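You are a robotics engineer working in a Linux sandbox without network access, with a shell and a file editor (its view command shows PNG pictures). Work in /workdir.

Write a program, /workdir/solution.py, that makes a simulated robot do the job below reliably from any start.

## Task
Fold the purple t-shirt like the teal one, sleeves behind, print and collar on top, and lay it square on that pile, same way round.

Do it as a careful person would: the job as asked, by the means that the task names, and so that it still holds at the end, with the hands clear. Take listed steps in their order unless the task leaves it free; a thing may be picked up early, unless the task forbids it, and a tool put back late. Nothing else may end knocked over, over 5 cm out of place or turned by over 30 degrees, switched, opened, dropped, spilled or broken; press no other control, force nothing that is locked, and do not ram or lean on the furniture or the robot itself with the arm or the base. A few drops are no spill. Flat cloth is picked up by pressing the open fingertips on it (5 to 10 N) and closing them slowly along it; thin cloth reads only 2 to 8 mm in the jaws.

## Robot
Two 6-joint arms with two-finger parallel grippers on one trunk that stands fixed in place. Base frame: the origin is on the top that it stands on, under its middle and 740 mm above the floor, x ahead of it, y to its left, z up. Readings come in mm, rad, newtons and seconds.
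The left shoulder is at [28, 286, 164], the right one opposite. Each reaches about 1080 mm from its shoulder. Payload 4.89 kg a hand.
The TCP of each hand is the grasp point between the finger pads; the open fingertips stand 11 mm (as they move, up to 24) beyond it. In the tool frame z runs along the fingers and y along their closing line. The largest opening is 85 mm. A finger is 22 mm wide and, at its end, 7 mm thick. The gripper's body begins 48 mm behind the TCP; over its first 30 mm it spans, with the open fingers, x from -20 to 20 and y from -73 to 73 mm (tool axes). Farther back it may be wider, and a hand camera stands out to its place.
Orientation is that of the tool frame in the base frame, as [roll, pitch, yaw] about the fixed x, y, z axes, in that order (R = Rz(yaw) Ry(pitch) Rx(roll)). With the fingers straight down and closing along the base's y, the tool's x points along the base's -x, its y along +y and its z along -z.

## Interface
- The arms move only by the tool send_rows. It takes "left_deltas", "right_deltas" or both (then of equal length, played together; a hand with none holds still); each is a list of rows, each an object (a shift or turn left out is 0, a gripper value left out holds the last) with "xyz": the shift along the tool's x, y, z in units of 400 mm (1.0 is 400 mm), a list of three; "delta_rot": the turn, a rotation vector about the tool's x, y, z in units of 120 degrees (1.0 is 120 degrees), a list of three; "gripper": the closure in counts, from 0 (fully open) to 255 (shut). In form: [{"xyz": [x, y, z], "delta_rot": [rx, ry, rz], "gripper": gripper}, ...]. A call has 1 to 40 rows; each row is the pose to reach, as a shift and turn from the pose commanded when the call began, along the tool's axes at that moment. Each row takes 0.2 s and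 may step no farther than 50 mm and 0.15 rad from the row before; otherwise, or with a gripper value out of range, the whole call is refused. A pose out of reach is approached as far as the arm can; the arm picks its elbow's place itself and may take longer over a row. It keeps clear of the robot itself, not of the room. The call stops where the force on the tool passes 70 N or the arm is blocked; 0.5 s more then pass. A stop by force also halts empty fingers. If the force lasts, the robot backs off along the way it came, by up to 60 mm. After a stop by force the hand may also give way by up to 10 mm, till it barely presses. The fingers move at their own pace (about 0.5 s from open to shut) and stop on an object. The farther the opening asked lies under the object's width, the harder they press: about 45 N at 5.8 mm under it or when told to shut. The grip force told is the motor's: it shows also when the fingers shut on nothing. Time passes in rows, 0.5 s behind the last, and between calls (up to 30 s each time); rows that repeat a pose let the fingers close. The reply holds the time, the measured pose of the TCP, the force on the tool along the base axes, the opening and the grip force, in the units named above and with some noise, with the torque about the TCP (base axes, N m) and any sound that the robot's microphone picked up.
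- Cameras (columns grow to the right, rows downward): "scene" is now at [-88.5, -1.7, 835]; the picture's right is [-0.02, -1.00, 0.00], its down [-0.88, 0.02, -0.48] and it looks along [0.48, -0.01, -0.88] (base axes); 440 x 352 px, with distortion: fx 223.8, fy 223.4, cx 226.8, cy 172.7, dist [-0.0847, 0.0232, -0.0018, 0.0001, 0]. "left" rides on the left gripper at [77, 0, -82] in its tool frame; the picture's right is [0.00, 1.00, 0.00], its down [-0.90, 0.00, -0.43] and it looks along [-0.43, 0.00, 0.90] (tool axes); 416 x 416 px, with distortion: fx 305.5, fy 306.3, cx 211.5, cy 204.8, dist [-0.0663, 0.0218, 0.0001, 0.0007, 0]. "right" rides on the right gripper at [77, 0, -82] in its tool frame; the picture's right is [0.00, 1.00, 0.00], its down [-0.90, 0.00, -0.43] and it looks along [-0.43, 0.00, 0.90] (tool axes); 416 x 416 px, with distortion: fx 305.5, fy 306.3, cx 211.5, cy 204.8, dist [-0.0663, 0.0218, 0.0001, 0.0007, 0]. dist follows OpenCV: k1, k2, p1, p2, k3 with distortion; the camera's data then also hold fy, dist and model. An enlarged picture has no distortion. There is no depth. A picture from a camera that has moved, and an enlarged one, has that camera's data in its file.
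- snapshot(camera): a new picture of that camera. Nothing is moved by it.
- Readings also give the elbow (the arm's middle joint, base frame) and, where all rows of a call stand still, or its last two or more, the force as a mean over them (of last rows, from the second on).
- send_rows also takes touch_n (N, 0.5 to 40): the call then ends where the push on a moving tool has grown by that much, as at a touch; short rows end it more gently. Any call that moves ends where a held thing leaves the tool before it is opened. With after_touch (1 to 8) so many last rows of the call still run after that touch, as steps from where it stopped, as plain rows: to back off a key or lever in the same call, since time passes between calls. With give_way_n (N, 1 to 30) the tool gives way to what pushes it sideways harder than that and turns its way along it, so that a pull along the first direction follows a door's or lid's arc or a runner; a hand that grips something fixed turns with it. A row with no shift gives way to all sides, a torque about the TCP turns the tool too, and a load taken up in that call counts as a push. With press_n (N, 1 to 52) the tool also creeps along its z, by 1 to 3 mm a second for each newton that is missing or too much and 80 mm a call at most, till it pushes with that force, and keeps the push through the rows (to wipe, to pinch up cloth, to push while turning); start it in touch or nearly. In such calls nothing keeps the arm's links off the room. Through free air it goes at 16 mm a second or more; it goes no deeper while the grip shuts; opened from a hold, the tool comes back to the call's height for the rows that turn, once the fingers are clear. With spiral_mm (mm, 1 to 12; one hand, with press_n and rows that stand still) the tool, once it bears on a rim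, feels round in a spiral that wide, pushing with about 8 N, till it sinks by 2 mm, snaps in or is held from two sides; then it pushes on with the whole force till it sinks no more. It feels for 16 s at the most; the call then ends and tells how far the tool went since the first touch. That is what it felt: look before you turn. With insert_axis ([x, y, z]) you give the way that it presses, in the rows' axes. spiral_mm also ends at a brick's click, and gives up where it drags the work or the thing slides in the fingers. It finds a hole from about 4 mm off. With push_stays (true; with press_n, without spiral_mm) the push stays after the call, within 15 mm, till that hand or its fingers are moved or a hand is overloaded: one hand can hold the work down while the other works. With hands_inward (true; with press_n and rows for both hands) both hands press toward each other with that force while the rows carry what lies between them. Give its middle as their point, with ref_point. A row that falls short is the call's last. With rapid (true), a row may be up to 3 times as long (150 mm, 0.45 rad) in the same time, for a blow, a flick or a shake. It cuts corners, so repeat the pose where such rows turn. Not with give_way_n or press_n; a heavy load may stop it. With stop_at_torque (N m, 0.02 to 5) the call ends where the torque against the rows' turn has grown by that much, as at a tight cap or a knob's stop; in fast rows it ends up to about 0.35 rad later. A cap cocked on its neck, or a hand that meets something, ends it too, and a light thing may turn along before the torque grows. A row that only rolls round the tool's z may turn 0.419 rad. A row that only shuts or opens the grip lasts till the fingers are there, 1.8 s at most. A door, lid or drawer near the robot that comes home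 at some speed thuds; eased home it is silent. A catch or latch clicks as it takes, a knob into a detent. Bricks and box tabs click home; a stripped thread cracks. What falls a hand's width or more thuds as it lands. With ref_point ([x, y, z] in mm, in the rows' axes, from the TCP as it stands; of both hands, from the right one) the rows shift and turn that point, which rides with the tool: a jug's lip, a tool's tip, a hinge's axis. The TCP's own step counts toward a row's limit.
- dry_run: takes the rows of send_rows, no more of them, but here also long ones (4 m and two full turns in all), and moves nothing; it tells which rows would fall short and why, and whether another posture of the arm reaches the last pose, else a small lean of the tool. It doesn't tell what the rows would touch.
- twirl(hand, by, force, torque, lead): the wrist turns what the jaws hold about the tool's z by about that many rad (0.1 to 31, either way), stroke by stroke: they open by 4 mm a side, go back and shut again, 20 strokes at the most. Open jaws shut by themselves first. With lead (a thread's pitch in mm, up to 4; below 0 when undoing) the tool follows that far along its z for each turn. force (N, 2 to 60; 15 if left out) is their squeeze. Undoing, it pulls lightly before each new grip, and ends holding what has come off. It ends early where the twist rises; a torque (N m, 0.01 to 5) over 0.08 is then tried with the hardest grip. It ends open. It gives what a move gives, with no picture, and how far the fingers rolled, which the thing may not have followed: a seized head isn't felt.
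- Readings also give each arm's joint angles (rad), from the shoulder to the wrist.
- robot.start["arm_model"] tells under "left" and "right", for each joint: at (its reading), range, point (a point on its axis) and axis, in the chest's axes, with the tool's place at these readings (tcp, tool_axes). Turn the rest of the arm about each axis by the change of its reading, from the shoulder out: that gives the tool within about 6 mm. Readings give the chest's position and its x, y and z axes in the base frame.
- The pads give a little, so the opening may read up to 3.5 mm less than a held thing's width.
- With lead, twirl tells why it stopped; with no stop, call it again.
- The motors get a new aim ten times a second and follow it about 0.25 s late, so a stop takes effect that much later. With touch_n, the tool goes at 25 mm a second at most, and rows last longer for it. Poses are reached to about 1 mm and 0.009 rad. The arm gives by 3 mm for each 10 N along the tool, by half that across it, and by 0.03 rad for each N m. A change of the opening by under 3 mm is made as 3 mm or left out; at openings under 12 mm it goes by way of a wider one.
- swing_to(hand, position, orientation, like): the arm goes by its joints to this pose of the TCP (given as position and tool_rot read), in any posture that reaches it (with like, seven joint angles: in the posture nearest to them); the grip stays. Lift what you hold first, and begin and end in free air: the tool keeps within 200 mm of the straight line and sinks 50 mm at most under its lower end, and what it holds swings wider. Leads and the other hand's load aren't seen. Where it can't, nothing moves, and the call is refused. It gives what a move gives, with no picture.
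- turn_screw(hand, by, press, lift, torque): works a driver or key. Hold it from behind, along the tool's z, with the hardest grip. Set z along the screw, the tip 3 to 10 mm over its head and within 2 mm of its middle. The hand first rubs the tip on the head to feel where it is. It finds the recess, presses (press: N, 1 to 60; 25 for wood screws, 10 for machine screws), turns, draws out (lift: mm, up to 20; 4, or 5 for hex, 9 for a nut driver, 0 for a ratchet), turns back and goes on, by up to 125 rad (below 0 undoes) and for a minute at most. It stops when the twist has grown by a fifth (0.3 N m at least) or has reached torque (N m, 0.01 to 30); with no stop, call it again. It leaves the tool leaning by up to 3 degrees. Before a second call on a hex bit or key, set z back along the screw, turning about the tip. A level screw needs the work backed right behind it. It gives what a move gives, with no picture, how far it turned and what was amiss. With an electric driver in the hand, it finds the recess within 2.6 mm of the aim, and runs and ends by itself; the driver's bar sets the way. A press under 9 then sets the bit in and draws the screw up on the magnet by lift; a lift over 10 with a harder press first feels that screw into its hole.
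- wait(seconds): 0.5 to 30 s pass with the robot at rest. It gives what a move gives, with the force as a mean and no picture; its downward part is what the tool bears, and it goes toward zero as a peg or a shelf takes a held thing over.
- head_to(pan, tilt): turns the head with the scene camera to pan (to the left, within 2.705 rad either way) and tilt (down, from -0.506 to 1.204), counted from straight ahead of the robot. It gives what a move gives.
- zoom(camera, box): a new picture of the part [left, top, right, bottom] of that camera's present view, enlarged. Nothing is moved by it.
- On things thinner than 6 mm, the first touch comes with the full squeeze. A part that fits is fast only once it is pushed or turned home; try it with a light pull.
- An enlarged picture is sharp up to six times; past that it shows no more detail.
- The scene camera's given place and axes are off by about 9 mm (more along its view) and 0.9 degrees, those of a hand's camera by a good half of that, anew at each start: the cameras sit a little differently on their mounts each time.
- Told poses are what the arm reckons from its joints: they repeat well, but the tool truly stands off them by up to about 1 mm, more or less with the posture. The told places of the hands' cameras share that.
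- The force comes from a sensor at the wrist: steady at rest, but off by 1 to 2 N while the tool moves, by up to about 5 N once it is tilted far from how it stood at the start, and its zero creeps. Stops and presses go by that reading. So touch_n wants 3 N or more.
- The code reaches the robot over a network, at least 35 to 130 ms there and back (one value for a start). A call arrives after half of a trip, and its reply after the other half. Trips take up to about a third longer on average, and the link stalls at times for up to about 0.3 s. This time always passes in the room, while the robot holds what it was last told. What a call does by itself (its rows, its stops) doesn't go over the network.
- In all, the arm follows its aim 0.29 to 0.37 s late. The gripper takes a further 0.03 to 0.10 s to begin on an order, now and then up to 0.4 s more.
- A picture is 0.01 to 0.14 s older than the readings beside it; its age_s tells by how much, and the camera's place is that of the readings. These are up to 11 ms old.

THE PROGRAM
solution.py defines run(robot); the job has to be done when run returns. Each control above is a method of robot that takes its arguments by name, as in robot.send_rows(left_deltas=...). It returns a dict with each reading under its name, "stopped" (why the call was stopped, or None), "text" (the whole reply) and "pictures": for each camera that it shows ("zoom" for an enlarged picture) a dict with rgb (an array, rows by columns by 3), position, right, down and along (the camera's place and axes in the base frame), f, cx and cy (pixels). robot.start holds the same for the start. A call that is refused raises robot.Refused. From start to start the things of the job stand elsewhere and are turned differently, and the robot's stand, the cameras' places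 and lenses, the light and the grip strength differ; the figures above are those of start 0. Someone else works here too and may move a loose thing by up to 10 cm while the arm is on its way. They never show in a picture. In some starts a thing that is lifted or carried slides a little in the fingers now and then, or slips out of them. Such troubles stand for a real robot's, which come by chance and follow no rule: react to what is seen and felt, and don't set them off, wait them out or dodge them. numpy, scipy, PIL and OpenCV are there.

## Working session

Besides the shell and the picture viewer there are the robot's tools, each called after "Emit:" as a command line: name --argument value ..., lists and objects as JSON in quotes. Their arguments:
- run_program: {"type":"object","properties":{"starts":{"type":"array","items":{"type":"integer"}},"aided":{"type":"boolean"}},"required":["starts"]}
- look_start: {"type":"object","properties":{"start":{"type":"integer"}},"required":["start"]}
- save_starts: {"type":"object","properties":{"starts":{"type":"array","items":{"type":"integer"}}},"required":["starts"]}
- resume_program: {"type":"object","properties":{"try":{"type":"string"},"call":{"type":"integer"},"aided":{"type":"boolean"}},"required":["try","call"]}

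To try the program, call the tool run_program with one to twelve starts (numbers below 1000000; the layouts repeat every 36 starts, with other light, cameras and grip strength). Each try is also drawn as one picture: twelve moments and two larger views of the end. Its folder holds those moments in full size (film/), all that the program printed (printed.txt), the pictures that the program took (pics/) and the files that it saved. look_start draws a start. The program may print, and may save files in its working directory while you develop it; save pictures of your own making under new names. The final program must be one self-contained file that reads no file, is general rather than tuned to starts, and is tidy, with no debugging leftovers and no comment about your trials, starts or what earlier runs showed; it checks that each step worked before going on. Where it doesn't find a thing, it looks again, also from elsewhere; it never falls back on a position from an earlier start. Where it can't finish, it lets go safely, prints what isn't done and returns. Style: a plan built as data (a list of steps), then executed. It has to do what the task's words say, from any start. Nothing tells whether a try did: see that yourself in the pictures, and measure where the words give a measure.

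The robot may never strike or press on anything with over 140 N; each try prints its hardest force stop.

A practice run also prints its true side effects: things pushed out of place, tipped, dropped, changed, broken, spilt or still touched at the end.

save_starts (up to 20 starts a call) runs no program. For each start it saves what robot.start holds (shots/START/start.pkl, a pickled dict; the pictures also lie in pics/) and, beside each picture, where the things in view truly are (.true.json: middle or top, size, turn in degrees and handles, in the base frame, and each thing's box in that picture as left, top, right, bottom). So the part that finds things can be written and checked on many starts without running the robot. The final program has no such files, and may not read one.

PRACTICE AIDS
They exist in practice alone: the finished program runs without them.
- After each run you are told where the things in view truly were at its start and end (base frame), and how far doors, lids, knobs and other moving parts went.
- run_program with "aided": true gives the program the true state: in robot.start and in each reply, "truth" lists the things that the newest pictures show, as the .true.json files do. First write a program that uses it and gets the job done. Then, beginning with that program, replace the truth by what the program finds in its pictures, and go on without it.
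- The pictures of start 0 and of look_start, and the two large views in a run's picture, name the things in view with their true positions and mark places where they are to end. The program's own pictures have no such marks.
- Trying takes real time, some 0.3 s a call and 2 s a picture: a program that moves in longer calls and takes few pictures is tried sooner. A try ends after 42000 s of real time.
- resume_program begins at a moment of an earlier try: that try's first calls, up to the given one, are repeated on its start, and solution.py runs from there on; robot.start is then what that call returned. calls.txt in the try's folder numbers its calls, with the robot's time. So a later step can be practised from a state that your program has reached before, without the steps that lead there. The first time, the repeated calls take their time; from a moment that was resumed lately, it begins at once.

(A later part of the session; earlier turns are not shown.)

```bash
cd /workdir && cat src/p/5_steps.py
```

```text
# ---------------------------------------------------------------- the steps

SIDE_GAP = 66  # from the packet's middle line to each hand
TILTS = 0.5, 0.25, 0.0  # of the hands at the end of a fold, the best first
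STACKING_TILTS = (0.6, 0.6), (0.9, 0.6), (0.3, 0.3), (1.2, 0.6), (0.0, 0.0), (1.45, 0.7)


class Job:
    """What is known of the table, and the steps that work on it."""

    def __init__(self, robot):
        self.rig = Rig(robot)
        self.edge = self.pile = self.site = None
        self.side = {}       # for each hand, the sign of the site's u on its side
        self.holder = None   # the hand that the shirt hangs from
        self.spin = 0.0      # how far that hand is turned
        self.cuff = None     # where to pick the shirt up, if that is known
        self.outline = self.hem = self.body = None
        self.tries = 0       # how often the present step has failed

    # ---- looking

    def look_at_pile(self):
        view = self.rig.look(vec(-130, -560), vec(self.edge, 560))
        rough = Outline(view, view.colour("teal"), PILE_TOP, "teal shirt")
        pile = find_pile(self.rig.look(rough.cells.min(0) - 50, rough.cells.max(0) + 50))
        if abs(pile.width - PILE_WIDTH) > 12 or abs(pile.length - PILE_LENGTH) > 12:
            raise Trouble("the teal shirt is partly hidden")
        return pile

    def follow_pile(self):
        """Takes note of where the pile is now, if all of it can be seen."""
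        with suppress(Trouble):
            self.pile = self.look_at_pile()

    def look_at_shirt(self, height=CLOTH_TOP):
        """Clears the view and finds the shirt's outline."""
        self.rig.park()
        view = self.rig.look(vec(0, -520), vec(self.edge + 40, 520))
        rough = Outline(view, view.colour("purple"), height, "purple shirt")
        view = self.rig.look(rough.cells.min(0) - 30, rough.cells.max(0) + 30)
        self.outline = Outline(view, view.colour("purple"), height, "purple shirt")
        return self.outline

    def calibrate(self):
        """Finds how the scene camera sits on its mount, by showing it the fingertips."""
        rig = self.rig
        rig.robot.head_to(pan=0.0, tilt=HEAD_TILT)
        rig.head = rig.robot.snapshot(camera="scene")["pictures"]["scene"]
        sightings = []
        for x, y, heading in ((430, 200, QUARTER), (220, 130, 2.2)):
            rig.move({hand: (vec(x, y * SIDE[hand], 170 + 30 * self.tries), aim(-heading * SIDE[hand], 0.8))
                      for hand in HANDS}, opening=0, rest=1)
            for hand in HANDS:
                position, rotation = rig.measured(hand)
                picture = rig.zoom(box_corners(position - 70, position + 70))
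                pixel, match = find_fingertips(picture, position, rotation)
                if match > 0.6:
                    sightings.append((picture, position, pixel))
        if len(sightings) < 3:
            raise Trouble("the scene camera does not show the fingertips")
        rig.error = mount_error(sightings)

    def survey(self):
        """Finds the table's edge and the pile. An arm that hides the pile is parked farther aside."""
        rig = self.rig
        for aside in ([], ["left"], ["right"]):
            rig.parking = {hand: (ASIDE if hand in aside else PARKED)[hand] for hand in HANDS}
            rig.park()
            self.edge = find_table_edge(rig.look(vec(240, -300), vec(770, 300)))
            with suppress(Trouble):
                self.pile = self.look_at_pile()
                break
        else:
            raise Trouble("the teal shirt is not in full view")
        self.site = choose_site(self.edge, self.pile)
        self.side = {hand: SIDE[hand] * int(np.sign(self.site.u[1])) for hand in HANDS}
        self.holder = min(HANDS, key=self.side.get)

    # ---- spreading the shirt

    def hanging_pose(self, hand, spin=0.0):
        return vec(min(370, self.edge - 110), 60 * SIDE[hand], 620), aim(SIDE[hand] * (spin - 0.35))

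    def watching_pose(self, hand, heading):
        """The free hand's pose for looking at the hanging shirt's lower end."""
        heading *= -SIDE[hand]
        camera = self.hanging_pose(OTHER[hand])[0] - 330 * toward(heading) - 330 * UP
        return camera - aim(heading, 0.55).apply(HAND_CAMERA), aim(heading, 0.55)

    def find_grips(self):
        """Places to pick the shirt up by, cuffs first, as (point, closing direction)."""
        rig, hand = self.rig, self.holder
        outline = self.look_at_shirt(3)
        sightings = [find_corners(outline)]
        for shift in (50, -50):
            above = vec(max(outline.middle[0] - 23, 170), np.clip(outline.middle[1] + shift * SIDE[hand], -200, 200), 370)
            rig.move({hand: (above, aim(0)), OTHER[hand]: ASIDE[OTHER[hand]]},
                     opening=FULL_OPENING, rest=1)
            with suppress(Trouble):
                view = rig.hand_view(hand)
                sightings.append(find_corners(Outline(view, view.colour("purple"), 3, "purple shirt")))
        corners = rank_corners(sightings)
        if self.cuff is not None:
            corners.sort(key=lambda corner: length(corner.point - self.cuff))
        grips = []
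        for corner in corners:
            point = corner.point + 38 * corner.edge + (6 + 4 * self.tries) * corner.inward
            if off_pile(self.pile, point) > 0:
                point = self.off_the_pile(point, corner.inward, 33)
            grips.append((point, bearing(corner.inward)))
        return [(at(point, 3 if off_pile(self.pile, point) > 0 else PILE_TOP + 15), closing)
                for point, closing in grips + [(outline.middle, QUARTER)]
                if point[0] < self.edge - 20 and not -20 < off_pile(self.pile, point) < 33]

    def hang_up(self):
        """Lifts the shirt by one place, so that it hangs free."""
        rig, hand = self.rig, self.holder
        for point, closing in self.find_grips():
            with suppress(OutOfReach):
                lifting = [({hand: at(point, 220)}, LEVEL)]
                hold, _ = pick_up(rig, {hand: (point, closing)}, 45, [lifting])
                break
        else:
            raise Trouble("the hand cannot get at the shirt")
        self.cuff = None
        rig.move(*hold.waypoints(lifting), {hand: self.hanging_pose(hand)})

    def look_round(self, spin):
        """Spins the hanging shirt and gives the free hand's sights of it, from its side round to the front."""
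        rig, holder, taker = self.rig, self.holder, OTHER[self.holder]
        self.spin = np.clip(spin, -3.1, 2.7)
        sights = []
        for heading in (1.6, 2.05, 2.5):
            rig.move({holder: self.hanging_pose(holder, self.spin), taker: self.watching_pose(taker, heading)},
                     opening=None, rest=1 if sights else 9)
            sights.append(sight_hanging(rig.hand_view(taker), rig.position(holder) - 350 * UP, 200, 250))
        return sights

    def face_print(self):
        """Spins the hanging shirt till its print faces the free hand, unless a fold hides it."""
        for spin in (0.0, -3.0, -1.5, 1.5):
            sights = self.look_round(spin)
            areas = [sight.print_area for sight in sights]
            if max(areas) > 0 and np.median(areas) < PLAIN_PRINT:
                sights = self.look_round(spin + 0.7 * np.sign(areas[0] - areas[2]))
            plain = [sight for sight in sights if sight.print_area > PLAIN_PRINT]
            if len(plain) > 1:
                return plain
        return sights

    def take_lowest(self, sights):
        """The free hand takes the lowest corner that it has seen. Whether it got it."""
        rig, hand = self.rig, OTHER[self.holder]
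        grip, tip = rig.position(self.holder), triangulate(sights)
        if length(at(tip - grip, 0)) > 130 or tip[2] < 50:
            return False
        heading = -SIDE[hand] * np.clip(-SIDE[hand] * bearing(grip - tip), 1.6, 2.35)
        rotation = aim(heading, np.interp(tip[2], (70, 140), (0.85, 0.55)))
        rig.move({hand: (tip + 25 * UP - 90 * toward(heading), rotation)}, opening=76, rest=1)
        with suppress(Trouble):
            tip = triangulate(sights + 2 * [sight_hanging(rig.hand_view(hand), tip + 10 * UP, 30, 50)])
        rig.move({hand: (tip + 25 * UP, rotation)}, step=35)
        with suppress(Trouble):
            rig.shut([hand], [0])
            return True
        rig.move({hand: (tip + 25 * UP - 120 * toward(heading), rotation)}, opening=FULL_OPENING, rest=8)
        return False

    def take_sleeves(self):
        """Takes the lowest corner under the print. If the shirt hangs by a sleeve, that is the other one."""
        sights = self.face_print()
        for _ in range(4):
            if self.take_lowest(sights):
                return
            sights = self.look_round(self.spin - np.copysign(0.5, self.spin))
        raise Trouble("the free hand did not get the lowest corner")

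    def lay_out(self):
        """Stretches the shirt between its sleeves and lays it out so that its hem lies flat."""
        rig, holder, taker = self.rig, self.holder, OTHER[self.holder]
        span = length(rig.position(holder) - rig.position(taker)) - 5
        away = self.site.v[0] > 0
        hem = vec(min(self.edge - 42, 470) if away else 270, np.clip(self.site.point(0, 200)[1], -70, 70))
        to_pile = vec(0, np.sign(self.pile.frame.origin[1]))
        flank = hem + BODY_WIDTH / 2 * to_pile - 80 * self.site.v
        frame = Frame(hem + self.off_the_pile(flank, -to_pile, 0) - flank, 0.0 if away else np.pi)
        nearest = 175 + max(abs(frame.origin[1]) - 70, 0)
        rotations = {holder: self.hanging_pose(holder, np.clip(self.spin, -2.1, 2.0))[1], taker: aim(-SIDE[taker] * QUARTER, 1.4)}
        laying = []
        for ahead, height in trailing_curve(CUFF_TO_HEM, 70):
            centre = frame.point(0, ahead - 290, FINGERTIPS + max(height, 55))
            centre[0] = max(centre[0], nearest)
            half = frame.u * (span / 2 if height > 120 else 195)
            laying.append({hand: (centre + self.side[hand] * half, rotations[hand]) for hand in HANDS})
        middle = (rig.position(holder) + rig.position(taker)) / 2
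        start = (laying[0][holder][0] + laying[0][taker][0]) / 2
        waypoints = []
        for share in (1 / 3, 2 / 3):
            half = 0.45 * span * (self.side[taker] * frame.u * np.sin(share * QUARTER) - UP * np.cos(share * QUARTER))
            centre = middle + share * (start - middle)
            turning = between(taker, rig.pose[taker], (centre + half, rotations[taker]), share)[1]
            waypoints.append({holder: (centre - half, rotations[holder]), taker: (centre + half, turning)})
        rig.move(*waypoints, laying[0], rest=3)
        rig.move(*laying[1:], step=40)
        rig.release(HANDS, 50)

    def check_hem(self):
        """If a hand held a corner of the hem, the sleeve that it should have held trails instead."""
        outline = self.look_at_shirt()
        angle = np.pi if self.site.v[0] > 0 else 0.0
        try:
            self.hem = find_hem(outline, angle)
        except Trouble:
            self.cuff = outline.rim[np.argmin(outline.rim @ toward(angle))]
            self.holder = OTHER[self.holder]
            raise

    def turn_over(self):
        """Lifts the shirt by the corners of its hem and lays it on its face, on the site."""
        self.follow_pile()
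        site = self.site = choose_site(self.edge, self.pile)
        frame, corners = self.hem
        grips = {}
        for hand, side in self.side.items():
            point = at(corners[-side], 4) + (10 + 4 * self.tries) * frame.v + 14 * side * frame.u
            grips[hand] = self.off_the_pile(point, side * frame.u, 24), frame.angle
        gap = length(grips["left"][0] - grips["right"][0]) + 8
        turn = Rotation.from_euler("z", wrap(site.angle + np.pi - frame.angle))

        def across(v, z):
            return {hand: site.point(side * gap / 2, v, z) for hand, side in self.side.items()}, turn

        hem = site.local(frame.origin)[1]
        lifting = [across(hem - 50, 170), across(hem - 90, 330), across(hem - 60, 460)]
        laying = [across(22 + ahead, 8 + height) for ahead, height in trailing_curve(BODY_LENGTH - 26, 60)]
        hold, _ = pick_up(self.rig, grips, 36, [lifting + laying])
        hold.follow(lifting + laying[:1], rest=3)
        hold.follow(laying[1:], step=40)
        self.rig.release(HANDS, 32)

    def check_spread(self):
        self.cuff = self.site.point(205 * self.side[self.holder], 285)
        outline = self.look_at_shirt()
        if shows_print(outline):
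            self.holder = OTHER[self.holder]
            raise Trouble("the shirt lies face up, so the hands have to swap sleeves")
        body = self.body = find_body(outline, self.site.angle, 200)
        if np.abs(body.edges[1] - body.edges[-1] - BODY_WIDTH).max() > 36:
            raise Trouble("the shirt does not lie spread out")
        for hand, side in self.side.items():
            self.holder, self.cuff = OTHER[hand], body.frame.point(-205 * side, 285)
            find_cuff(outline, body.frame, side, self.edge)
        self.cuff = None

    # ---- folding

    def off_the_pile(self, point, way, room):
        """The point, moved along way till the fingers have that much room beside the pile."""
        for _ in range(10):
            if off_pile(self.pile, point) < room:
                point = point + 4 * way
        return point

    def fold_side(self, hand, height):
        """Folds the side by that hand onto the back, by the cuff and the hem's corner."""
        side, frame = self.side[hand], self.body.frame
        self.follow_pile()

        def mirrored(u, v, crease, shift, z):
            start = self.off_the_pile(frame.point(u - 5 * side * self.tries, v, 4), -side * frame.u, 45)
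            return start, frame.point(2 * side * crease - frame.local(start)[0], v + shift, z)

        u, v = find_cuff(self.outline, frame, side, self.edge)
        sleeve = mirrored(u, v, 94 + 0.22 * (side * u - 193), -8, height)
        hem = frame.local(self.body.corners[side])[1]
        corner = mirrored(side * (BODY_WIDTH / 2 - 13), hem + 15, 93, 0, 10)
        near, far = sorted((corner, sleeve), key=lambda fold: fold[0][0])
        for folds in ({hand: near, OTHER[hand]: far}, {hand: far, OTHER[hand]: near}):
            starts, ends = ({hand: fold[k] for hand, fold in folds.items()} for k in (0, 1))
            grips = {hand: (start, frame.angle + QUARTER) for hand, start in starts.items()}
            paths = [fold_path(starts, ends, tilt) for tilt in TILTS]
            with suppress(OutOfReach):
                hold, index = pick_up(self.rig, grips, 32, paths)
                break
        else:
            raise Trouble("the hands cannot get at the cloth")
        hold.follow(paths[index])
        hold.slip_off(paths[index], 24)

    def fold_left(self):
        self.fold_side("left", 14)

    def check_left(self):
        side, outline = self.side["left"], self.look_at_shirt()
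        body = self.body = find_body(outline, self.site.angle, 200, folded=[side])
        widths = body.edges[1] - body.edges[-1]
        if widths.min() < 210 or (side * body.frame.local(outline.rim)[0]).max() > 125:
            raise Trouble("the left side is not folded in")

    def fold_right(self):
        self.fold_side("right", 22)

    def check_strip(self):
        outline = self.look_at_shirt(8)
        body = self.body = find_body(outline, self.site.angle, 250, folded=[1, -1])
        widths = body.edges[1] - body.edges[-1]
        if widths.min() < 135 or np.ptp(body.frame.local(outline.rim)[0]) > PACKET_WIDTH + 35:
            raise Trouble("the sides are not folded in")

    def fold_hem(self):
        """Folds the hem up over the shoulders, first drawing them onto the table if they overhang."""
        rig, frame = self.rig, self.body.frame
        inside = 10 + 4 * self.tries
        starts = {hand: frame.point(side * SIDE_GAP, frame.local(self.body.corners[side])[1] + inside, 7)
                  for hand, side in self.side.items()}
        drag = max(frame.point(0, BODY_LENGTH)[0] - self.edge + 20, 0)
        drag *= drag > 15
        collar = BODY_LENGTH - drag if drag else min(frame.local(self.outline.rim)[1].max(), BODY_LENGTH + 15)

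        def across(v, z, tilt):
            return ({hand: frame.point(side * SIDE_GAP, v, z) for hand, side in self.side.items()},
                    tipped(frame.v, tilt))

        def path(collar, tilt):
            end = collar - 42 + inside
            if not drag:
                return fold_path(starts, across(end, 20, 0)[0], tilt)
            top = 80 + 1.15 * drag
            return [across(25, top / 2, 0), across(15, top, 0), across(end - 230, max(0.85 * top, 150), 0),
                    across(end - 130, 140, 0), across(end - 60, 85, 0), across(end - 20, 45, 0.6 * tilt),
                    across(end, 20, tilt)]

        grips = {hand: (start, frame.angle) for hand, start in starts.items()}
        hold, index = pick_up(rig, grips, 40, [path(collar, tilt) for tilt in TILTS])
        rest = path(collar, TILTS[index])
        if drag:
            hold.follow(rest[:-2], step=36, rest=1)
            rest = path(self.sight_collar(frame, collar), TILTS[index])[-2:]
        hold.follow(rest)
        hold.slip_off(rest, 24)

    def sight_collar(self, frame, expected):
        """The v at which the hands' cameras see the shirt end."""
        ends = []
        for hand in HANDS:
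            with suppress(Trouble):
                view = self.rig.hand_view(hand)
                u, v = frame.local(Outline(view, view.colour("purple"), CLOTH_TOP, "purple shirt").rim)
                ends.append(v[np.abs(u) < 75].max(initial=0))
        return np.clip(max(ends, default=expected), expected - 40, expected + 60)

    def check_packet(self):
        outline = self.look_at_shirt(12)
        _, width, depth = outline.box(self.site.angle)
        if abs(width - PACKET_WIDTH - 3) > 32 or abs(depth - PACKET_LENGTH) > 40 or shows_print(outline):
            raise Trouble("the shirt is not folded to the size of the pile")

    def stack(self):
        """Lifts the packet by its fold and lays it on the pile, which turns the print up."""
        frame, slope = find_packet(self.outline, self.site.angle)
        hanging = PACKET_LENGTH - 25
        spots = {hand: side * SIDE_GAP for hand, side in self.side.items()}

        def path(first_tilt, last_tilt):
            """Where the fold is askew, the hands keep the packet's middle line straight."""
            pile = self.pile.frame
            steps = [({hand: frame.point(u, v, z - slope * u) for hand, u in spots.items()}, LEVEL)
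                     for v, z in ((50, 130), (110, hanging + 115))]
            for ahead, height in [(hanging + 30, hanging + 50)] + trailing_curve(hanging, 25)[1:]:
                share = min(height / hanging, 1)
                tilt = last_tilt + share * (first_tilt - last_tilt)
                middle = pile.point(0, 25 - PACKET_LENGTH / 2 + ahead - 20 * (tilt - last_tilt),
                                    PILE_TOP + 12 + height)
                along = slope * (pile.v - share * (pile.v + UP)) - pile.u
                steps.append(({hand: middle + u * along for hand, u in spots.items()},
                              tipped(-pile.v, tilt, wrap(pile.angle + np.pi - frame.angle))))
            return steps

        def cramped(tilts):
            """How much too near the wrists would come to the arms' bases."""
            return max(WRIST_ROOM + 25 - length(wrist_offset(hand, place, change * aim(0)))
                       for places, change in path(*tilts)[2:] for hand, place in places.items())

        tilts = sorted(STACKING_TILTS, key=lambda tilts: max(cramped(tilts), 0))
        grips = {hand: (frame.point(u, 11 + slope * u, 12), frame.angle) for hand, u in spots.items()}
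        hold, index = pick_up(self.rig, grips, 46, [path(*pair) for pair in tilts])
        hold.follow(path(*tilts[index])[:2], rest=1)
        self.follow_pile()
        laying = path(*tilts[index])[2:]
        hold.follow(laying[:1], step=40, rest=3)
        hold.follow(laying[1:], step=30)
        hold.slip_off(laying, 28)

    def check_pile(self):
        outline = self.look_at_shirt(PILE_TOP + 20)
        u, v = self.pile.frame.local(outline.rim)
        misses = np.array([u.max(), -u.min(), v.max(), -v.min()]) - np.repeat([PACKET_WIDTH, PACKET_LENGTH], 2) / 2
        if np.abs(misses).max() > 32:
            raise Trouble("the shirt does not lie square on the pile")
        if not shows_print(outline):
            raise Trouble("the print does not show on top")

    def let_go(self):
        """Lays down whatever the hands hold, over the table, and leaves them open and clear of it."""
        rig, hands = self.rig, sorted(self.rig.holding)
        if hands:
            middle = np.mean([rig.position(hand) for hand in hands], axis=0)
            if middle[2] > 70:
                with suppress(Trouble):
                    shift = at(self.site.point(0, 260) - middle, 0)
                    rig.move({hand: (rig.position(hand) + shift, None) for hand in hands})
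                with suppress(Trouble):
                    rig.move({hand: (at(rig.position(hand), 100), None) for hand in hands})
        low = [hand for hand in HANDS if hand in hands or rig.position(hand)[2] < 160]
        if low:
            rig.release(low, 40)
```

```bash
cd /workdir && cat src/p/6_plan.py src/p/1_find.py src/p/2_shape.py; cat tools/mk.sh; ls src tools; cat src/g3* src/dev/g3* 2>/dev/null
```

```text
# ---------------------------------------------------------------- the plan

Step = namedtuple("Step", "name action back_to")  # when a step fails, the plan goes on from back_to

SETBACKS = 10
PLAN = [
    Step("calibrate the scene camera", Job.calibrate, Job.calibrate),
    Step("find the pile and room to fold", Job.survey, Job.calibrate),
    Step("hang the shirt from one hand", Job.hang_up, Job.hang_up),
    Step("take it by both sleeves", Job.take_sleeves, Job.hang_up),
    Step("lay it out", Job.lay_out, Job.hang_up),
    Step("see the hem lie flat", Job.check_hem, Job.hang_up),
    Step("turn it onto its face", Job.turn_over, Job.check_hem),
    Step("see it lie spread", Job.check_spread, Job.hang_up),
    Step("fold in the left side", Job.fold_left, Job.check_spread),
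    Step("see the left side folded", Job.check_left, Job.hang_up),
    Step("fold in the right side", Job.fold_right, Job.check_left),
    Step("see both sides folded", Job.check_strip, Job.hang_up),
    Step("fold up the hem", Job.fold_hem, Job.check_strip),
    Step("see the packet's size", Job.check_packet, Job.hang_up),
    Step("lay it on the pile", Job.stack, Job.check_packet),
    Step("see it lie square, print up", Job.check_pile, Job.hang_up),
]


def run(robot):
    job = Job(robot)
    actions = [step.action for step in PLAN]
    index, failures = 0, []
    while index < len(PLAN):
        step = PLAN[index]
        job.tries = min(failures.count(step), 3)
        try:
            step.action(job)
            index += 1
        except (Trouble, robot.Refused) as trouble:
            print(f"Could not {step.name}: {trouble}.")
            with suppress(Trouble, robot.Refused):
                job.let_go()
            failures.append(step)
            if len(failures) > SETBACKS:
                print("Not done: " + "; ".join(step.name for step in PLAN[index:]) + ".")
                return
            index = actions.index(step.back_to)
    print("The purple t-shirt lies folded on the pile.")

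# ---------------------------------------------------------------- things on the table

Pile = namedtuple("Pile", "frame width length")  # the frame's v points to the collar


def grid(xs, ys, z=0.0):
    return np.stack(np.broadcast_arrays(xs[:, None], ys[None, :], float(z)), -1)


class Outline:
    """The largest piece of a level plane that a mask in a picture covers."""

    CELL = 1.5
    GRID = grid(np.arange(-150, 780, CELL), np.arange(-560, 620, CELL))

    def __init__(self, view, mask, height, name):
        self.view, self.height = view, height
        self.mask = largest(morph(self.lift(mask), cv2.MORPH_OPEN, 1))
        self.cells = self.GRID[self.mask]
        self.area = len(self.cells) * self.CELL ** 2
        if self.area < 8000:
            raise Trouble(f"the {name} is not in sight")
        rims, _ = cv2.findContours(self.mask.astype(np.uint8), cv2.RETR_EXTERNAL, cv2.CHAIN_APPROX_NONE)
        rim = max(rims, key=len)[:, 0]
        self.rim = self.GRID[rim[:, 1], rim[:, 0]]
        self.middle = self.cells.mean(0)

    def lift(self, image):
        """A mask of the picture, carried over to the plane."""
        return self.view.sample(image, self.GRID + self.height * UP) > 0.5

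    def covers(self, points):
        index = ((np.asarray(points) - self.GRID[0, 0]) / self.CELL).round().astype(int)
        rows, columns = self.mask.shape
        return self.mask[index[..., 0].clip(0, rows - 1), index[..., 1].clip(0, columns - 1)]

    def box(self, angle):
        """The tightest box around it, as (frame, width, length), with v within 45 degrees of angle."""
        (x, y), _, turn = cv2.minAreaRect(self.rim[:, :2].astype(np.float32))
        frame = Frame(vec(x, y), angle + wrap(4 * (np.radians(turn) - angle)) / 4)
        u, v = frame.local(self.rim)
        return frame, np.ptp(u), np.ptp(v)


def pale_mask(view, place):
    """Pale patches amid the purple shirt, which is at about that place."""
    scale = view.scale(place)
    cloth = largest(morph(view.colour("purple"), cv2.MORPH_OPEN, 1)) & view.colour("purple")
    red, _, brightness = view.tints()
    weight = cv2.GaussianBlur(cloth.astype(np.float32), (0, 0), 15 * scale)
    around = cv2.GaussianBlur(cloth * brightness, (0, 0), 15 * scale) / np.maximum(weight, 1e-3)
    return morph(cloth, cv2.MORPH_CLOSE, 20 * scale) & ~cloth & (brightness > around + 0.5) & (red < 0.3)


def print_mask(view, place):
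    """The print on the purple shirt: the largest cluster of pale patches."""
    pale, scale = pale_mask(view, place), view.scale(place)
    design = pale & largest(morph(pale, cv2.MORPH_DILATE, 5 * scale))
    return design & (design.sum() > 250 * scale ** 2)


def shows_print(outline):
    inside = outline.lift(pale_mask(outline.view, outline.middle)) & morph(outline.mask, cv2.MORPH_ERODE, 8)
    return inside.sum() * outline.CELL ** 2 > 600


def find_table_edge(view):
    """The x of the table's far edge: the sharpest change of colour that runs right across."""
    xs = np.arange(250.0, 760.0, 2.0)
    points = grid(xs, np.arange(-280.0, 281.0, 4.0))
    clothes = view.colour("purple") | view.colour("teal") | view.colour("yellow")
    hidden = morph(view.sample(clothes, points) > 0.5, cv2.MORPH_DILATE, 6)
    colours = np.stack([view.sample(tint, points) for tint in view.tints()], -1) * (4, 4, 1)
    change = ndimage.gaussian_filter(colours, (2, 2, 0), order=(1, 0, 0)) * ~hidden[..., None]
    strength = np.linalg.norm(np.median(change, axis=1), axis=1)
    if strength.max() < 0.012:
        raise Trouble("the table's far edge is not in sight")
    return xs[strength.argmax()]


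def find_pile(view):
    """The teal shirt. The yellow bud of its print points to the collar."""
    teal = Outline(view, view.colour("teal"), PILE_TOP - 8, "teal shirt")
    design = morph(teal.mask, cv2.MORPH_ERODE, 10) & ~teal.lift(view.colour("teal"))
    if design.sum() < 300:
        raise Trouble("the teal shirt's print is not in sight")
    points = teal.GRID[design]
    blue = view.sample(view.tints()[1], teal.GRID + teal.height * UP)[design]
    bud = points[blue <= np.percentile(blue, 5)]
    return Pile(*teal.box(bearing(np.median(bud, axis=0) - points.mean(0))))


Corner = namedtuple("Corner", "point edge inward score")


def find_corners(outline):
    """The outline's square corners, the cleanest first. Cuffs and hems have such corners.

    Each comes with the way along its straighter edge and the way from that edge into the cloth.
    """
    rim = outline.rim[::2]
    fits = []
    for index, point in enumerate(rim):
        around = np.roll(rim, -index, axis=0) - point
        sides = []
        for side in (around, np.roll(around[::-1], 1, axis=0)):
            far = np.linalg.norm(side, axis=1)
            near, whole = side[:np.argmax(far > 22) + 1], side[:np.argmax(far > 60) + 1]
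            sides.append((unit(near[-1]), unit(whole[-1]), np.abs(np.cross(near, unit(near[-1]))[:, 2]).max(),
                          np.abs(np.cross(whole, unit(whole[-1]))[:, 2]).max()))
        long, short = sorted(sides, key=lambda side: side[3])
        angle = np.arccos(np.clip(long[0] @ short[0], -1, 1))
        if angle < 2.3 and outline.covers(point + 8 * unit(long[0] + short[0])):
            inward = np.cross(UP, long[1])
            fits.append(Corner(point, long[1], inward * np.sign(inward @ short[0]),
                               long[3] + short[2] + 8 * abs(angle - QUARTER)))
    corners = []
    for fit in sorted(fits, key=lambda corner: corner.score):
        if all(length(fit.point - corner.point) > 35 for corner in corners):
            corners.append(fit)
    return corners


def rank_corners(sightings):
    """The first sighting's corners, the cleanest in all sightings first. A raised one shifts between them."""
    ranked = []
    for corner in sightings[0]:
        same = [other for corners in sightings for other in corners if length(other.point - corner.point) < 17]
        score = sum(min(other.score - 14, 0) for other in same)
        ranked.append(min(same, key=lambda other: other.score)._replace(point=corner.point, score=score))
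    return sorted(ranked, key=lambda corner: corner.score)


Body = namedtuple("Body", "frame corners edges")


def rim_span(outline, frame, stations):
    """The lowest and highest u of the outline at each of these v."""
    u, v = frame.local(outline.rim)
    near = np.abs(v - np.asarray(stations)[:, None]) < 4
    if not near.any(axis=1).all():
        raise Trouble("the shirt does not lie spread out")
    return np.where(near, u, np.inf).min(axis=1), np.where(near, u, -np.inf).max(axis=1)


def hem_corners(outline, angle):
    """A frame from the middle of the outline's rear end, and that end's corners at +u and at -u."""
    frame = Frame(outline.middle, angle)
    for _ in range(2):
        u, v = frame.local(outline.rim)
        corners = {side: outline.rim[np.argmax(side * u - 1.5 * v)] for side in (1, -1)}
        if length(corners[1] - corners[-1]) < PACKET_WIDTH / 2:
            raise Trouble("the shirt has no straight end")
        frame = Frame((corners[1] + corners[-1]) / 2, bearing(corners[1] - corners[-1]) - QUARTER)
    return frame, corners


def find_hem(outline, angle):
    """As hem_corners, for an end that is as long and as straight as the hem."""
    frame, corners = hem_corners(outline, angle)
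    across = Frame(frame.origin, frame.angle - QUARTER)
    bulge, _ = rim_span(outline, across, np.arange(-120.0, 121.0, 20.0))
    if abs(length(corners[1] - corners[-1]) - BODY_WIDTH + 10) > 36 or np.abs(bulge).max() > 28:
        raise Trouble("the hem does not lie flat")
    return frame, corners


def find_body(outline, angle, reach, folded=()):
    """The lower body of a shirt that runs roughly along angle from its hem, for at least reach.

    The frame starts at the hem, on the middle line. The sides in folded are folded in.
    """
    frame, corners = hem_corners(outline, angle)
    stations = np.arange(40.0, reach, 10.0)
    edges = dict(zip((-1, 1), rim_span(outline, frame, stations)))
    middles = np.mean([edges[side] - side * (PACKET_WIDTH if side in folded else BODY_WIDTH) / 2
                       for side in edges], axis=0)
    slope, offset = np.polyfit(stations, middles, 1)
    frame = Frame(frame.point(offset, 0), frame.angle + np.arctan(slope))
    return Body(frame, corners, dict(zip((-1, 1), rim_span(outline, frame, stations))))


def find_cuff(outline, frame, side, table_edge):
    """The u and v of a place on the table just inside the cuff on that side, however the sleeve lies."""
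    u, v = frame.local(outline.cells)
    on_table = outline.cells[:, 0] < table_edge
    out = np.where((v > 225) & (v < 390) & on_table, side * u, 0)
    sleeve = out > max(BODY_WIDTH / 2 + 4, out.max() - 45)
    if sleeve.sum() < 60:
        raise Trouble("a sleeve is hidden under the shirt")
    middle = min(v[sleeve].mean() - 5, v[sleeve].max() - 14)
    return side * (out[np.abs(v - middle) < 8].max() - 12), middle


def find_packet(outline, angle):
    """A frame along the packet's middle line from its folded end, and the slope of that end in it."""
    frame = Frame(outline.middle, angle)
    u, v = frame.local(outline.rim)
    fold = (np.abs(u) < 65) & (v < 0)
    if fold.sum() < 20:
        raise Trouble("the shirt has no folded end")
    slope, offset = np.polyfit(u[fold], v[fold], 1)
    end = Frame(frame.point(0, offset), angle - np.arctan(slope))
    stations = np.arange(25.0, 180.0, 10.0)
    slope, offset = np.polyfit(stations, np.mean(rim_span(outline, end, stations), axis=0), 1)
    return Frame(end.point(offset, 0), end.angle + np.arctan(slope)), slope


# ---------------------------------------------------------------- the hanging shirt

Sight = namedtuple("Sight", "origin lowest print_area print_height")
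PLAIN_PRINT = 700  # square millimetres of print that show where it faces the camera


def sight_hanging(view, centre, half_width, half_height):
    """The cloth's lowest corner and its print, as seen on an upright plane through centre."""
    across = unit(np.cross(UP, centre - view.origin))
    plane = (centre + np.arange(-half_height, half_height, 1.5)[:, None, None] * UP
             + np.arange(-half_width, half_width, 1.5)[None, :, None] * across)
    cloth = largest(morph(view.sample(view.colour("purple"), plane) > 0.5, cv2.MORPH_OPEN, 2))
    if not cloth.any():
        raise Trouble("the hanging shirt is not in sight")
    points = plane[cloth]
    corner = points[(np.linalg.norm(points - points[0], axis=1) < 45) & (points[:, 2] < points[0, 2] + 25)]
    design = plane[view.sample(print_mask(view, centre), plane) > 0.5]
    return Sight(view.origin, at(corner.mean(0), points[0, 2]), len(design) * 1.5 ** 2,
                 design[:, 2].mean() if len(design) else np.nan)


def triangulate(sights):
    """Where the lines of sight to the lowest corner meet."""
    rays = [unit(sight.lowest - sight.origin) for sight in sights]
    across = [np.eye(3) - np.outer(ray, ray) for ray in rays]
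    across = [matrix + 0.004 * np.eye(3) for matrix in across]
    return np.linalg.solve(sum(across), sum(matrix @ sight.lowest for matrix, sight in zip(across, sights)))
#!/bin/bash
cd /workdir
if [ "$1" = final ]; then cat src/p/*.py > solution.py; else cat src/p/*.py src/wrap.py exp/$1.py > solution.py; fi
python3 -m py_compile solution.py; wc -l solution.py; date
src:
dev.py
p
p_old1
p_old2
p_old3
wrap.py

tools:
arm.py
chk.py
crease.py
cuff.py
cuff2.py
cuffs.py
ed.py
ends.py
flat.py
geo.py
hang.py
hang2.py
hang3.py
hang4.py
hang5.py
kept.py
lay.py
mk.sh
mock.py
mockall.sh
ortho.py
packs.py
pics.py
seq.py
sheet.py
sites.py
stages.py
strip.py
tuck.py
```

```bash
cd /workdir && grep -v dry: runs/019_start0/log.txt | cut -c1-220 | head -200
```

```text
 send_rows 8  t 2.3 real 2  l[560, 170, 380] w85.2 r[560, -170, 380] w85.2
== layout 2 [ 88. -56.] -0.14
RESULT turn_over try 1 cams l[0. 1.][0. 0.] r[-0. -1.][0. 0.] at l[396.  68.] tilts [0.0, 0.0, 0.0] lean 0.36
RESULT fold_left try 1 cams l[-1.   0.1][0. 0.] r[-1.   0.1][0. 0.] at l[121.  72.] tilts [nan, 0.19, 0.5] lean 0.00
RESULT fold_right try 1 cams r[ 1.  -0.1][ 0.3 -0. ] l[-1.   0.1][0. 0.] at l[ 362. -297.] tilts [nan, 0.19, 0.5] lean 0.54
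RESULT fold_hem try 27 cams l[0.1 0.9][-0.1 -0.4] r[-0.1 -1. ][0. 0.] at l[108.  17.] tilts [0.39, 0.46, 0.62] lean 0.00
RESULT stack gave up
== layout 7 [ 128. -136.] 0.0
RESULT turn_over try 11 cams l[0. 1.][-0.  -0.1] r[-0. -1.][-0.  -0.1] at l[408.  71.] tilts [0.13, 0.13, 0.13] lean 0.20
RESULT fold_left try 3 cams l[-1.  0.][-0.1  0. ] r[-1.  0.][0. 0.] at l[146.   3.] tilts [0.13, 0.22, 0.51] lean 0.00
RESULT fold_right gave up
RESULT fold_hem try 4 cams l[-0.  1.][ 0.  -0.1] r[-0. -1.][-0.  -0.1] at l[138. -67.] tilts [0.13, 0.21, 0.52] lean 0.00
RESULT stack try 1 cams l[-0.  1.][0. 0.] r[-0. -1.][0. 0.] at l[221. -70.] tilts [0.0, 0.6, 0.6] lean 0.00
== layout 12 [ 88. -56.] -0.14
RESULT turn_over try 1 cams l[0. 1.][0. 0.] r[-0. -1.][0. 0.] at l[392.  68.] tilts [0.0, 0.0, 0.0] lean 0.36
RESULT fold_left try 1 cams l[-1.   0.1][0. 0.] r[-1.   0.1][0. 0.] at l[123.  84.] tilts [nan, 0.19, 0.5] lean 0.00
RESULT fold_right try 1 cams r[ 1.  -0.1][ 0.3 -0. ] l[-1.   0.1][0. 0.] at l[ 362. -297.] tilts [nan, 0.19, 0.5] lean 0.54
RESULT fold_hem try 27 cams l[0.1 0.9][-0.1 -0.4] r[-0.1 -1. ][0. 0.] at l[108.  17.] tilts [0.39, 0.47, 0.62] lean 0.00
RESULT stack try 1 cams l[0.1 1. ][0. 0.] r[-0.1 -1. ][0. 0.] at l[217.  -8.] tilts [0.0, 0.9, 0.6] lean 0.00
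== layout 13 [ 88. -56.] -0.21
RESULT turn_over try 5 cams l[0. 1.][-0.  -0.1] r[-0. -1.][0. 0.] at l[410.  71.] tilts [0.13, 0.13, 0.13] lean 0.38
RESULT fold_left try 1 cams l[-1.   0.2][0. 0.] r[-1.   0.2][0. 0.] at l[131.  73.] tilts [nan, 0.19, 0.5] lean 0.00
RESULT fold_right try 4 cams r[ 0.9 -0.2][ 0.3 -0.1] l[-1.   0.2][-0.1  0. ] at l[ 348. -316.] tilts [0.13, 0.22, 0.51] lean 0.54
RESULT fold_hem try 1 cams l[0.2 1. ][0. 0.] r[-0.2 -1. ][0. 0.] at l[112.   6.] tilts [0.0, 0.06, 0.5] lean 0.00
RESULT stack gave up
== layout 15 [ 88. -56.] -0.14
RESULT turn_over try 1 cams l[0. 1.][0. 0.] r[-0. -1.][0. 0.] at l[338.  68.] tilts [0.0, 0.0, 0.0] lean 0.36
RESULT fold_left try 1 cams l[-1.   0.1][0. 0.] r[-1.   0.1][0. 0.] at l[123.  84.] tilts [nan, 0.19, 0.5] lean 0.00
RESULT fold_right try 1 cams r[ 1.  -0.1][ 0.3 -0. ] l[-1.   0.1][0. 0.] at l[ 362. -297.] tilts [nan, 0.19, 0.5] lean 0.54
RESULT fold_hem try 27 cams l[0.1 0.9][-0.1 -0.4] r[-0.1 -1. ][0. 0.] at l[108.  17.] tilts [0.39, 0.62, 0.62] lean 0.03
RESULT stack try 10 cams l[0.1 1. ][0.  0.1] r[-0.1 -1. ][0.  0.1] at l[163.  -3.] tilts [0.13, 1.2, 0.61] lean 0.00
== layout 29 [ 88. -56.] -0.14
RESULT turn_over try 1 cams l[0. 1.][0. 0.] r[-0. -1.][0. 0.] at l[353.  68.] tilts [0.0, 0.0, 0.0] lean 0.36
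RESULT fold_left try 1 cams l[-1.   0.1][0. 0.] r[-1.   0.1][0. 0.] at l[123.  84.] tilts [nan, 0.19, 0.5] lean 0.00
RESULT fold_right try 1 cams r[ 1.  -0.1][ 0.3 -0. ] l[-1.   0.1][0. 0.] at l[ 362. -297.] tilts [nan, 0.19, 0.5] lean 0.54
RESULT fold_hem try 27 cams l[0.1 0.9][-0.1 -0.4] r[-0.1 -1. ][0. 0.] at l[108.  17.] tilts [0.39, 0.59, 0.62] lean 0.03
RESULT stack try 1 cams l[0.1 1. ][0. 0.] r[-0.1 -1. ][0. 0.] at l[179.  -2.] tilts [0.0, 1.2, 0.6] lean 0.00
== layout 32 [ 80. -56.] -0.21
RESULT turn_over try 5 cams l[0. 1.][-0.  -0.1] r[-0. -1.][0. 0.] at l[298.  71.] tilts [0.13, 0.13, 0.13] lean 0.41
RESULT fold_left try 1 cams l[-1.   0.2][0. 0.] r[-1.   0.2][0. 0.] at l[124.  81.] tilts [nan, 0.19, 0.5] lean 0.00
RESULT fold_right try 11 cams r[ 0.9 -0.2][ 0.3 -0.1] l[-0.9  0.2][-0.3  0.1] at l[ 340. -316.] tilts [0.26, 0.32, 0.55] lean 0.55
RESULT fold_hem try 51 cams l[0.2 0.8][-0.1 -0.5] r[-0.2 -1. ][0. 0.] at l[106.  18.] tilts [0.52, 0.83, 0.71] lean 0.06
RESULT stack gave up
== layout 6 [ 88. -56.] -0.28
RESULT turn_over try 31 cams l[0.  0.9][-0.  -0.4] r[-0. -1.][0. 0.] at l[432.  77.] tilts [0.39, 0.39, 0.39] lean 0.41
RESULT fold_left try 1 cams l[-1.   0.3][0. 0.] r[-1.   0.3][0. 0.] at l[137.  62.] tilts [nan, 0.19, 0.5] lean 0.00
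RESULT fold_right try 29 cams r[ 1.  -0.3][ 0.1 -0. ] l[-0.9  0.3][-0.4  0.1] at l[ 335. -335.] tilts [0.39, 0.43, 0.62] lean 0.49
RESULT fold_hem try 1 cams l[0.3 1. ][0. 0.] r[-0.3 -1. ][0. 0.] at l[116.   5.] tilts [0.0, 0.0, 0.5] lean 0.00
RESULT stack try 1 cams l[0.3 1. ][0. 0.] r[-0.3 -1. ][0. 0.] at l[273. -40.] tilts [0.0, 0.9, 0.6] lean 0.00
== layout 30 [ 88. -48.] -0.28
RESULT turn_over try 31 cams l[0.  0.9][-0.  -0.4] r[-0. -1.][0. 0.] at l[453.  77.] tilts [0.39, 0.39, 0.39] lean 0.39
RESULT fold_left try 1 cams l[-1.   0.3][0. 0.] r[-1.   0.3][0. 0.] at l[142.  85.] tilts [nan, 0.19, 0.5] lean 0.00
RESULT fold_right try 12 cams r[ 1.  -0.3][ 0.1 -0. ] l[-0.9  0.3][-0.2  0.1] at l[ 332. -326.] tilts [0.26, 0.32, 0.55] lean 0.46
RESULT fold_hem try 1 cams l[0.3 1. ][0. 0.] r[-0.3 -1. ][0. 0.] at l[116.  13.] tilts [0.0, 0.0, 0.5] lean 0.00
RESULT stack try 1 cams l[0.3 1. ][0. 0.] r[-0.3 -1. ][0. 0.] at l[294. -38.] tilts [0.0, 0.9, 0.6] lean 0.00
== layout 35 [ 88. -56.] -0.28
RESULT turn_over try 31 cams l[0.  0.9][-0.  -0.4] r[-0. -1.][0. 0.] at l[458.  77.] tilts [0.39, 0.39, 0.39] lean 0.41
RESULT fold_left try 1 cams l[-1.   0.3][0. 0.] r[-1.   0.3][0. 0.] at l[142.  77.] tilts [nan, 0.19, 0.5] lean 0.00
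RESULT fold_right try 29 cams r[ 1.  -0.3][ 0.1 -0. ] l[-0.9  0.3][-0.4  0.1] at l[ 335. -335.] tilts [0.39, 0.43, 0.62] lean 0.49
RESULT fold_hem try 1 cams l[0.3 1. ][0. 0.] r[-0.3 -1. ][0. 0.] at l[116.   5.] tilts [0.0, 0.0, 0.5] lean 0.00
RESULT stack try 1 cams l[0.3 1. ][0. 0.] r[-0.3 -1. ][0. 0.] at l[298. -48.] tilts [0.0, 0.9, 0.6] lean 0.00
== layout 3 [ 88. -48.] -0.28
RESULT turn_over try 25 cams l[0.  0.9][-0.  -0.4] r[-0. -1.][0. 0.] at l[434.  77.] tilts [0.39, 0.39, 0.39] lean 0.39
RESULT fold_left try 1 cams l[-1.   0.3][0. 0.] r[-1.   0.3][0. 0.] at l[142.  85.] tilts [nan, 0.19, 0.5] lean 0.00
RESULT fold_right try 12 cams r[ 1.  -0.3][ 0.1 -0. ] l[-0.9  0.3][-0.2  0.1] at l[ 332. -326.] tilts [0.26, 0.32, 0.55] lean 0.46
RESULT fold_hem try 1 cams l[0.3 1. ][0. 0.] r[-0.3 -1. ][0. 0.] at l[116.  13.] tilts [0.0, 0.0, 0.5] lean 0.00
RESULT stack try 3 cams l[0.3 1. ][0. 0.] r[-0.3 -1. ][0.  0.1] at l[275. -33.] tilts [0.0, 0.9, 0.6] lean 0.00
== layout 28 [ 88. -48.] -0.14
RESULT turn_over try 1 cams l[0. 1.][0. 0.] r[-0. -1.][0. 0.] at l[432.  68.] tilts [0.0, 0.0, 0.0] lean 0.35
RESULT fold_left try 1 cams l[-1.   0.1][0. 0.] r[-1.   0.1][0. 0.] at l[123.  92.] tilts [nan, 0.19, 0.5] lean 0.00
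RESULT fold_right try 1 cams r[ 1.  -0.1][ 0.1 -0. ] l[-1.   0.1][0. 0.] at l[ 362. -289.] tilts [nan, 0.19, 0.5] lean 0.44
RESULT fold_hem try 5 cams l[0.1 1. ][-0.  -0.1] r[-0.1 -1. ][0. 0.] at l[108.  19.] tilts [0.13, 0.13, 0.52] lean 0.00
RESULT stack try 58 cams l[0.1 1. ][0.  0.3] r[-0.1 -1. ][0.  0.3] at l[256. -11.] tilts [0.26, 1.21, 0.65] lean 0.00
== layout 26 [ 96. -32.] 0.0
RESULT turn_over try 1 cams l[0. 1.][0. 0.] r[-0. -1.][0. 0.] at l[442. 106.] tilts [0.0, 0.0, 0.0] lean 0.22
RESULT fold_left try 1 cams l[-1.  0.][0. 0.] r[-1.  0.][0. 0.] at l[111. 111.] tilts [0.0, 0.19, 0.5] lean 0.01
RESULT fold_right try 2 cams r[ 1. -0.][0. 0.] l[-1.  0.][0. 0.] at l[ 401. -232.] tilts [0.0, 0.19, 0.5] lean 0.25
RESULT fold_hem try 1 cams l[-0.  1.][0. 0.] r[-0. -1.][0. 0.] at l[106.  34.] tilts [0.0, 0.0, 0.5] lean 0.00
RESULT stack try 1 cams l[-0.  1.][0. 0.] r[-0. -1.][0. 0.] at l[255.  34.] tilts [0.0, 0.9, 0.6] lean 0.00
== layout 33 [ 88. -48.] -0.14
RESULT turn_over try 1 cams l[0. 1.][0. 0.] r[-0. -1.][0. 0.] at l[438.  68.] tilts [0.0, 0.0, 0.0] lean 0.35
RESULT fold_left try 1 cams l[-1.   0.1][0. 0.] r[-1.   0.1][0. 0.] at l[123.  92.] tilts [nan, 0.19, 0.5] lean 0.00
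RESULT fold_right try 1 cams r[ 1.  -0.1][ 0.1 -0. ] l[-1.   0.1][0. 0.] at l[ 362. -289.] tilts [nan, 0.19, 0.5] lean 0.44
RESULT fold_hem try 5 cams l[0.1 1. ][-0.  -0.1] r[-0.1 -1. ][0. 0.] at l[108.  19.] tilts [0.13, 0.13, 0.52] lean 0.00
RESULT stack try 8 cams l[0.1 1. ][0. 0.] r[-0.1 -1. ][0.  0.3] at l[263.  -6.] tilts [0.0, 0.6, 0.6] lean 0.00
== layout 16 [ 96. -32.] 0.0
RESULT turn_over try 1 cams l[0. 1.][0. 0.] r[-0. -1.][0. 0.] at l[456. 106.] tilts [0.0, 0.0, 0.0] lean 0.22
RESULT fold_left try 1 cams l[-1.  0.][0. 0.] r[-1.  0.][0. 0.] at l[111. 111.] tilts [0.0, 0.19, 0.5] lean 0.01
RESULT fold_right try 2 cams r[ 1. -0.][0. 0.] l[-1.  0.][0. 0.] at l[ 401. -232.] tilts [0.0, 0.19, 0.5] lean 0.25
RESULT fold_hem try 1 cams l[-0.  1.][0. 0.] r[-0. -1.][0. 0.] at l[106.  34.] tilts [0.0, 0.0, 0.5] lean 0.00
RESULT stack gave up
== layout 9 [120. -56.] -0.07
RESULT turn_over try 1 cams l[0. 1.][0. 0.] r[-0. -1.][0. 0.] at l[460.  68.] tilts [0.0, 0.0, 0.0] lean 0.22
RESULT fold_left try 1 cams l[-1.   0.1][0. 0.] r[-1.   0.1][0. 0.] at l[145.  86.] tilts [0.0, 0.19, 0.5] lean 0.00
RESULT fold_right try 1 cams r[-1.   0.1][-0.1  0. ] l[-1.   0.1][0. 0.] at l[ 410. -277.] tilts [0.0, 0.19, 0.5] lean 0.10
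RESULT fold_hem try 1 cams l[0.1 1. ][0. 0.] r[-0.1 -1. ][0. 0.] at l[135.   9.] tilts [nan, 0.19, 0.5] lean 0.00
RESULT stack try 1 cams l[0.1 1. ][0. 0.] r[-0.1 -1. ][0. 0.] at l[330.  -5.] tilts [nan, 0.9, 0.6] lean 0.00
== layout 11 [128. -64.] 0.0
RESULT turn_over try 1 cams l[0. 1.][0. 0.] r[-0. -1.][0. 0.] at l[460.  74.] tilts [0.0, 0.0, 0.0] lean 0.14
RESULT fold_left try 1 cams l[-1.  0.][0. 0.] r[-1.  0.][0. 0.] at l[143.  79.] tilts [0.0, 0.19, 0.5] lean 0.00
RESULT fold_right try 1 cams r[-1.  0.][-0.1  0. ] l[-1.  0.][0. 0.] at l[ 433. -264.] tilts [0.0, 0.19, 0.5] lean 0.00
RESULT fold_hem try 1 cams l[-0.  1.][0. 0.] r[-0. -1.][0. 0.] at l[138.   2.] tilts [0.0, 0.19, 0.5] lean 0.00
RESULT stack try 1 cams l[-0.  1.][0. 0.] r[-0. -1.][0. 0.] at l[331.   2.] tilts [0.0, 0.9, 0.6] lean 0.00
== layout 21 [592.  80.] 2.93
RESULT turn_over try 1 cams l[-0.  1.][0. 0.] r[-0. -1.][0. 0.] at l[300. 208.] tilts [0.0, nan, nan] lean 0.68
RESULT fold_left try 1 cams l[-1.   0.2][0. 0.] r[-1.   0.2][0. 0.] at l[335. 339.] tilts [0.0, 0.19, 0.5] lean 0.00
RESULT fold_right try 3 cams r[-1.   0.2][0. 0.] l[-1.   0.2][-0.1  0. ] at l[551. -57.] tilts [0.13, 0.23, 0.52] lean 0.00
RESULT fold_hem try 7 cams l[0.2 1. ][0. 0.] r[-0.2 -1. ][0. 0.] at l[596. 147.] tilts [0.0, 0.09, 0.2] lean 0.00
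RESULT stack try 1 cams l[0.2 1. ][0. 0.] r[-0.2 -1. ][0. 0.] at l[393. 190.] tilts [0.0, 0.0, 0.28] lean 0.00
== layout 18 [592.  88.] 3.0
RESULT turn_over try 1 cams l[-0.  1.][0. 0.] r[-0. -1.][0. 0.] at l[300. 208.] tilts [0.0, 0.0, 0.0] lean 0.71
RESULT fold_left try 1 cams l[-1.   0.1][0. 0.] r[-1.   0.1][0. 0.] at l[318. 329.] tilts [nan, 0.19, 0.5] lean 0.00
RESULT fold_right try 1 cams r[-1.   0.1][0. 0.] l[-1.   0.1][0. 0.] at l[557. -52.] tilts [nan, 0.19, 0.5] lean 0.00
RESULT fold_hem try 25 cams l[0.1 1. ][-0.  -0.1] r[-0.1 -1. ][0. 0.] at l[592. 158.] tilts [0.13, 0.16, 0.13] lean 0.00
RESULT stack try 1 cams l[0.1 1. ][0. 0.] r[-0.1 -1. ][0. 0.] at l[386. 184.] tilts [0.0, nan, 0.33] lean 0.00
== layout 0 [104. -56.] -0.14
RESULT turn_over try 5 cams l[0. 1.][-0.  -0.1] r[-0. -1.][0. 0.] at l[460.  71.] tilts [0.13, 0.13, 0.13] lean 0.32
RESULT fold_left try 1 cams l[-1.   0.1][0. 0.] r[-1.   0.1][0. 0.] at l[139.  84.] tilts [nan, 0.19, 0.5] lean 0.00
RESULT fold_right try 1 cams r[-1.   0.1][-0.3  0. ] l[-1.   0.1][0. 0.] at l[ 378. -297.] tilts [nan, 0.19, 0.5] lean 0.06
RESULT fold_hem try 1 cams l[0.1 1. ][0. 0.] r[-0.1 -1. ][0. 0.] at l[123.   8.] tilts [0.0, 0.19, 0.5] lean 0.00
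RESULT stack try 1 cams l[0.1 1. ][0. 0.] r[-0.1 -1. ][0. 0.] at l[322. -20.] tilts [0.0, 0.9, 0.6] lean 0.00
```

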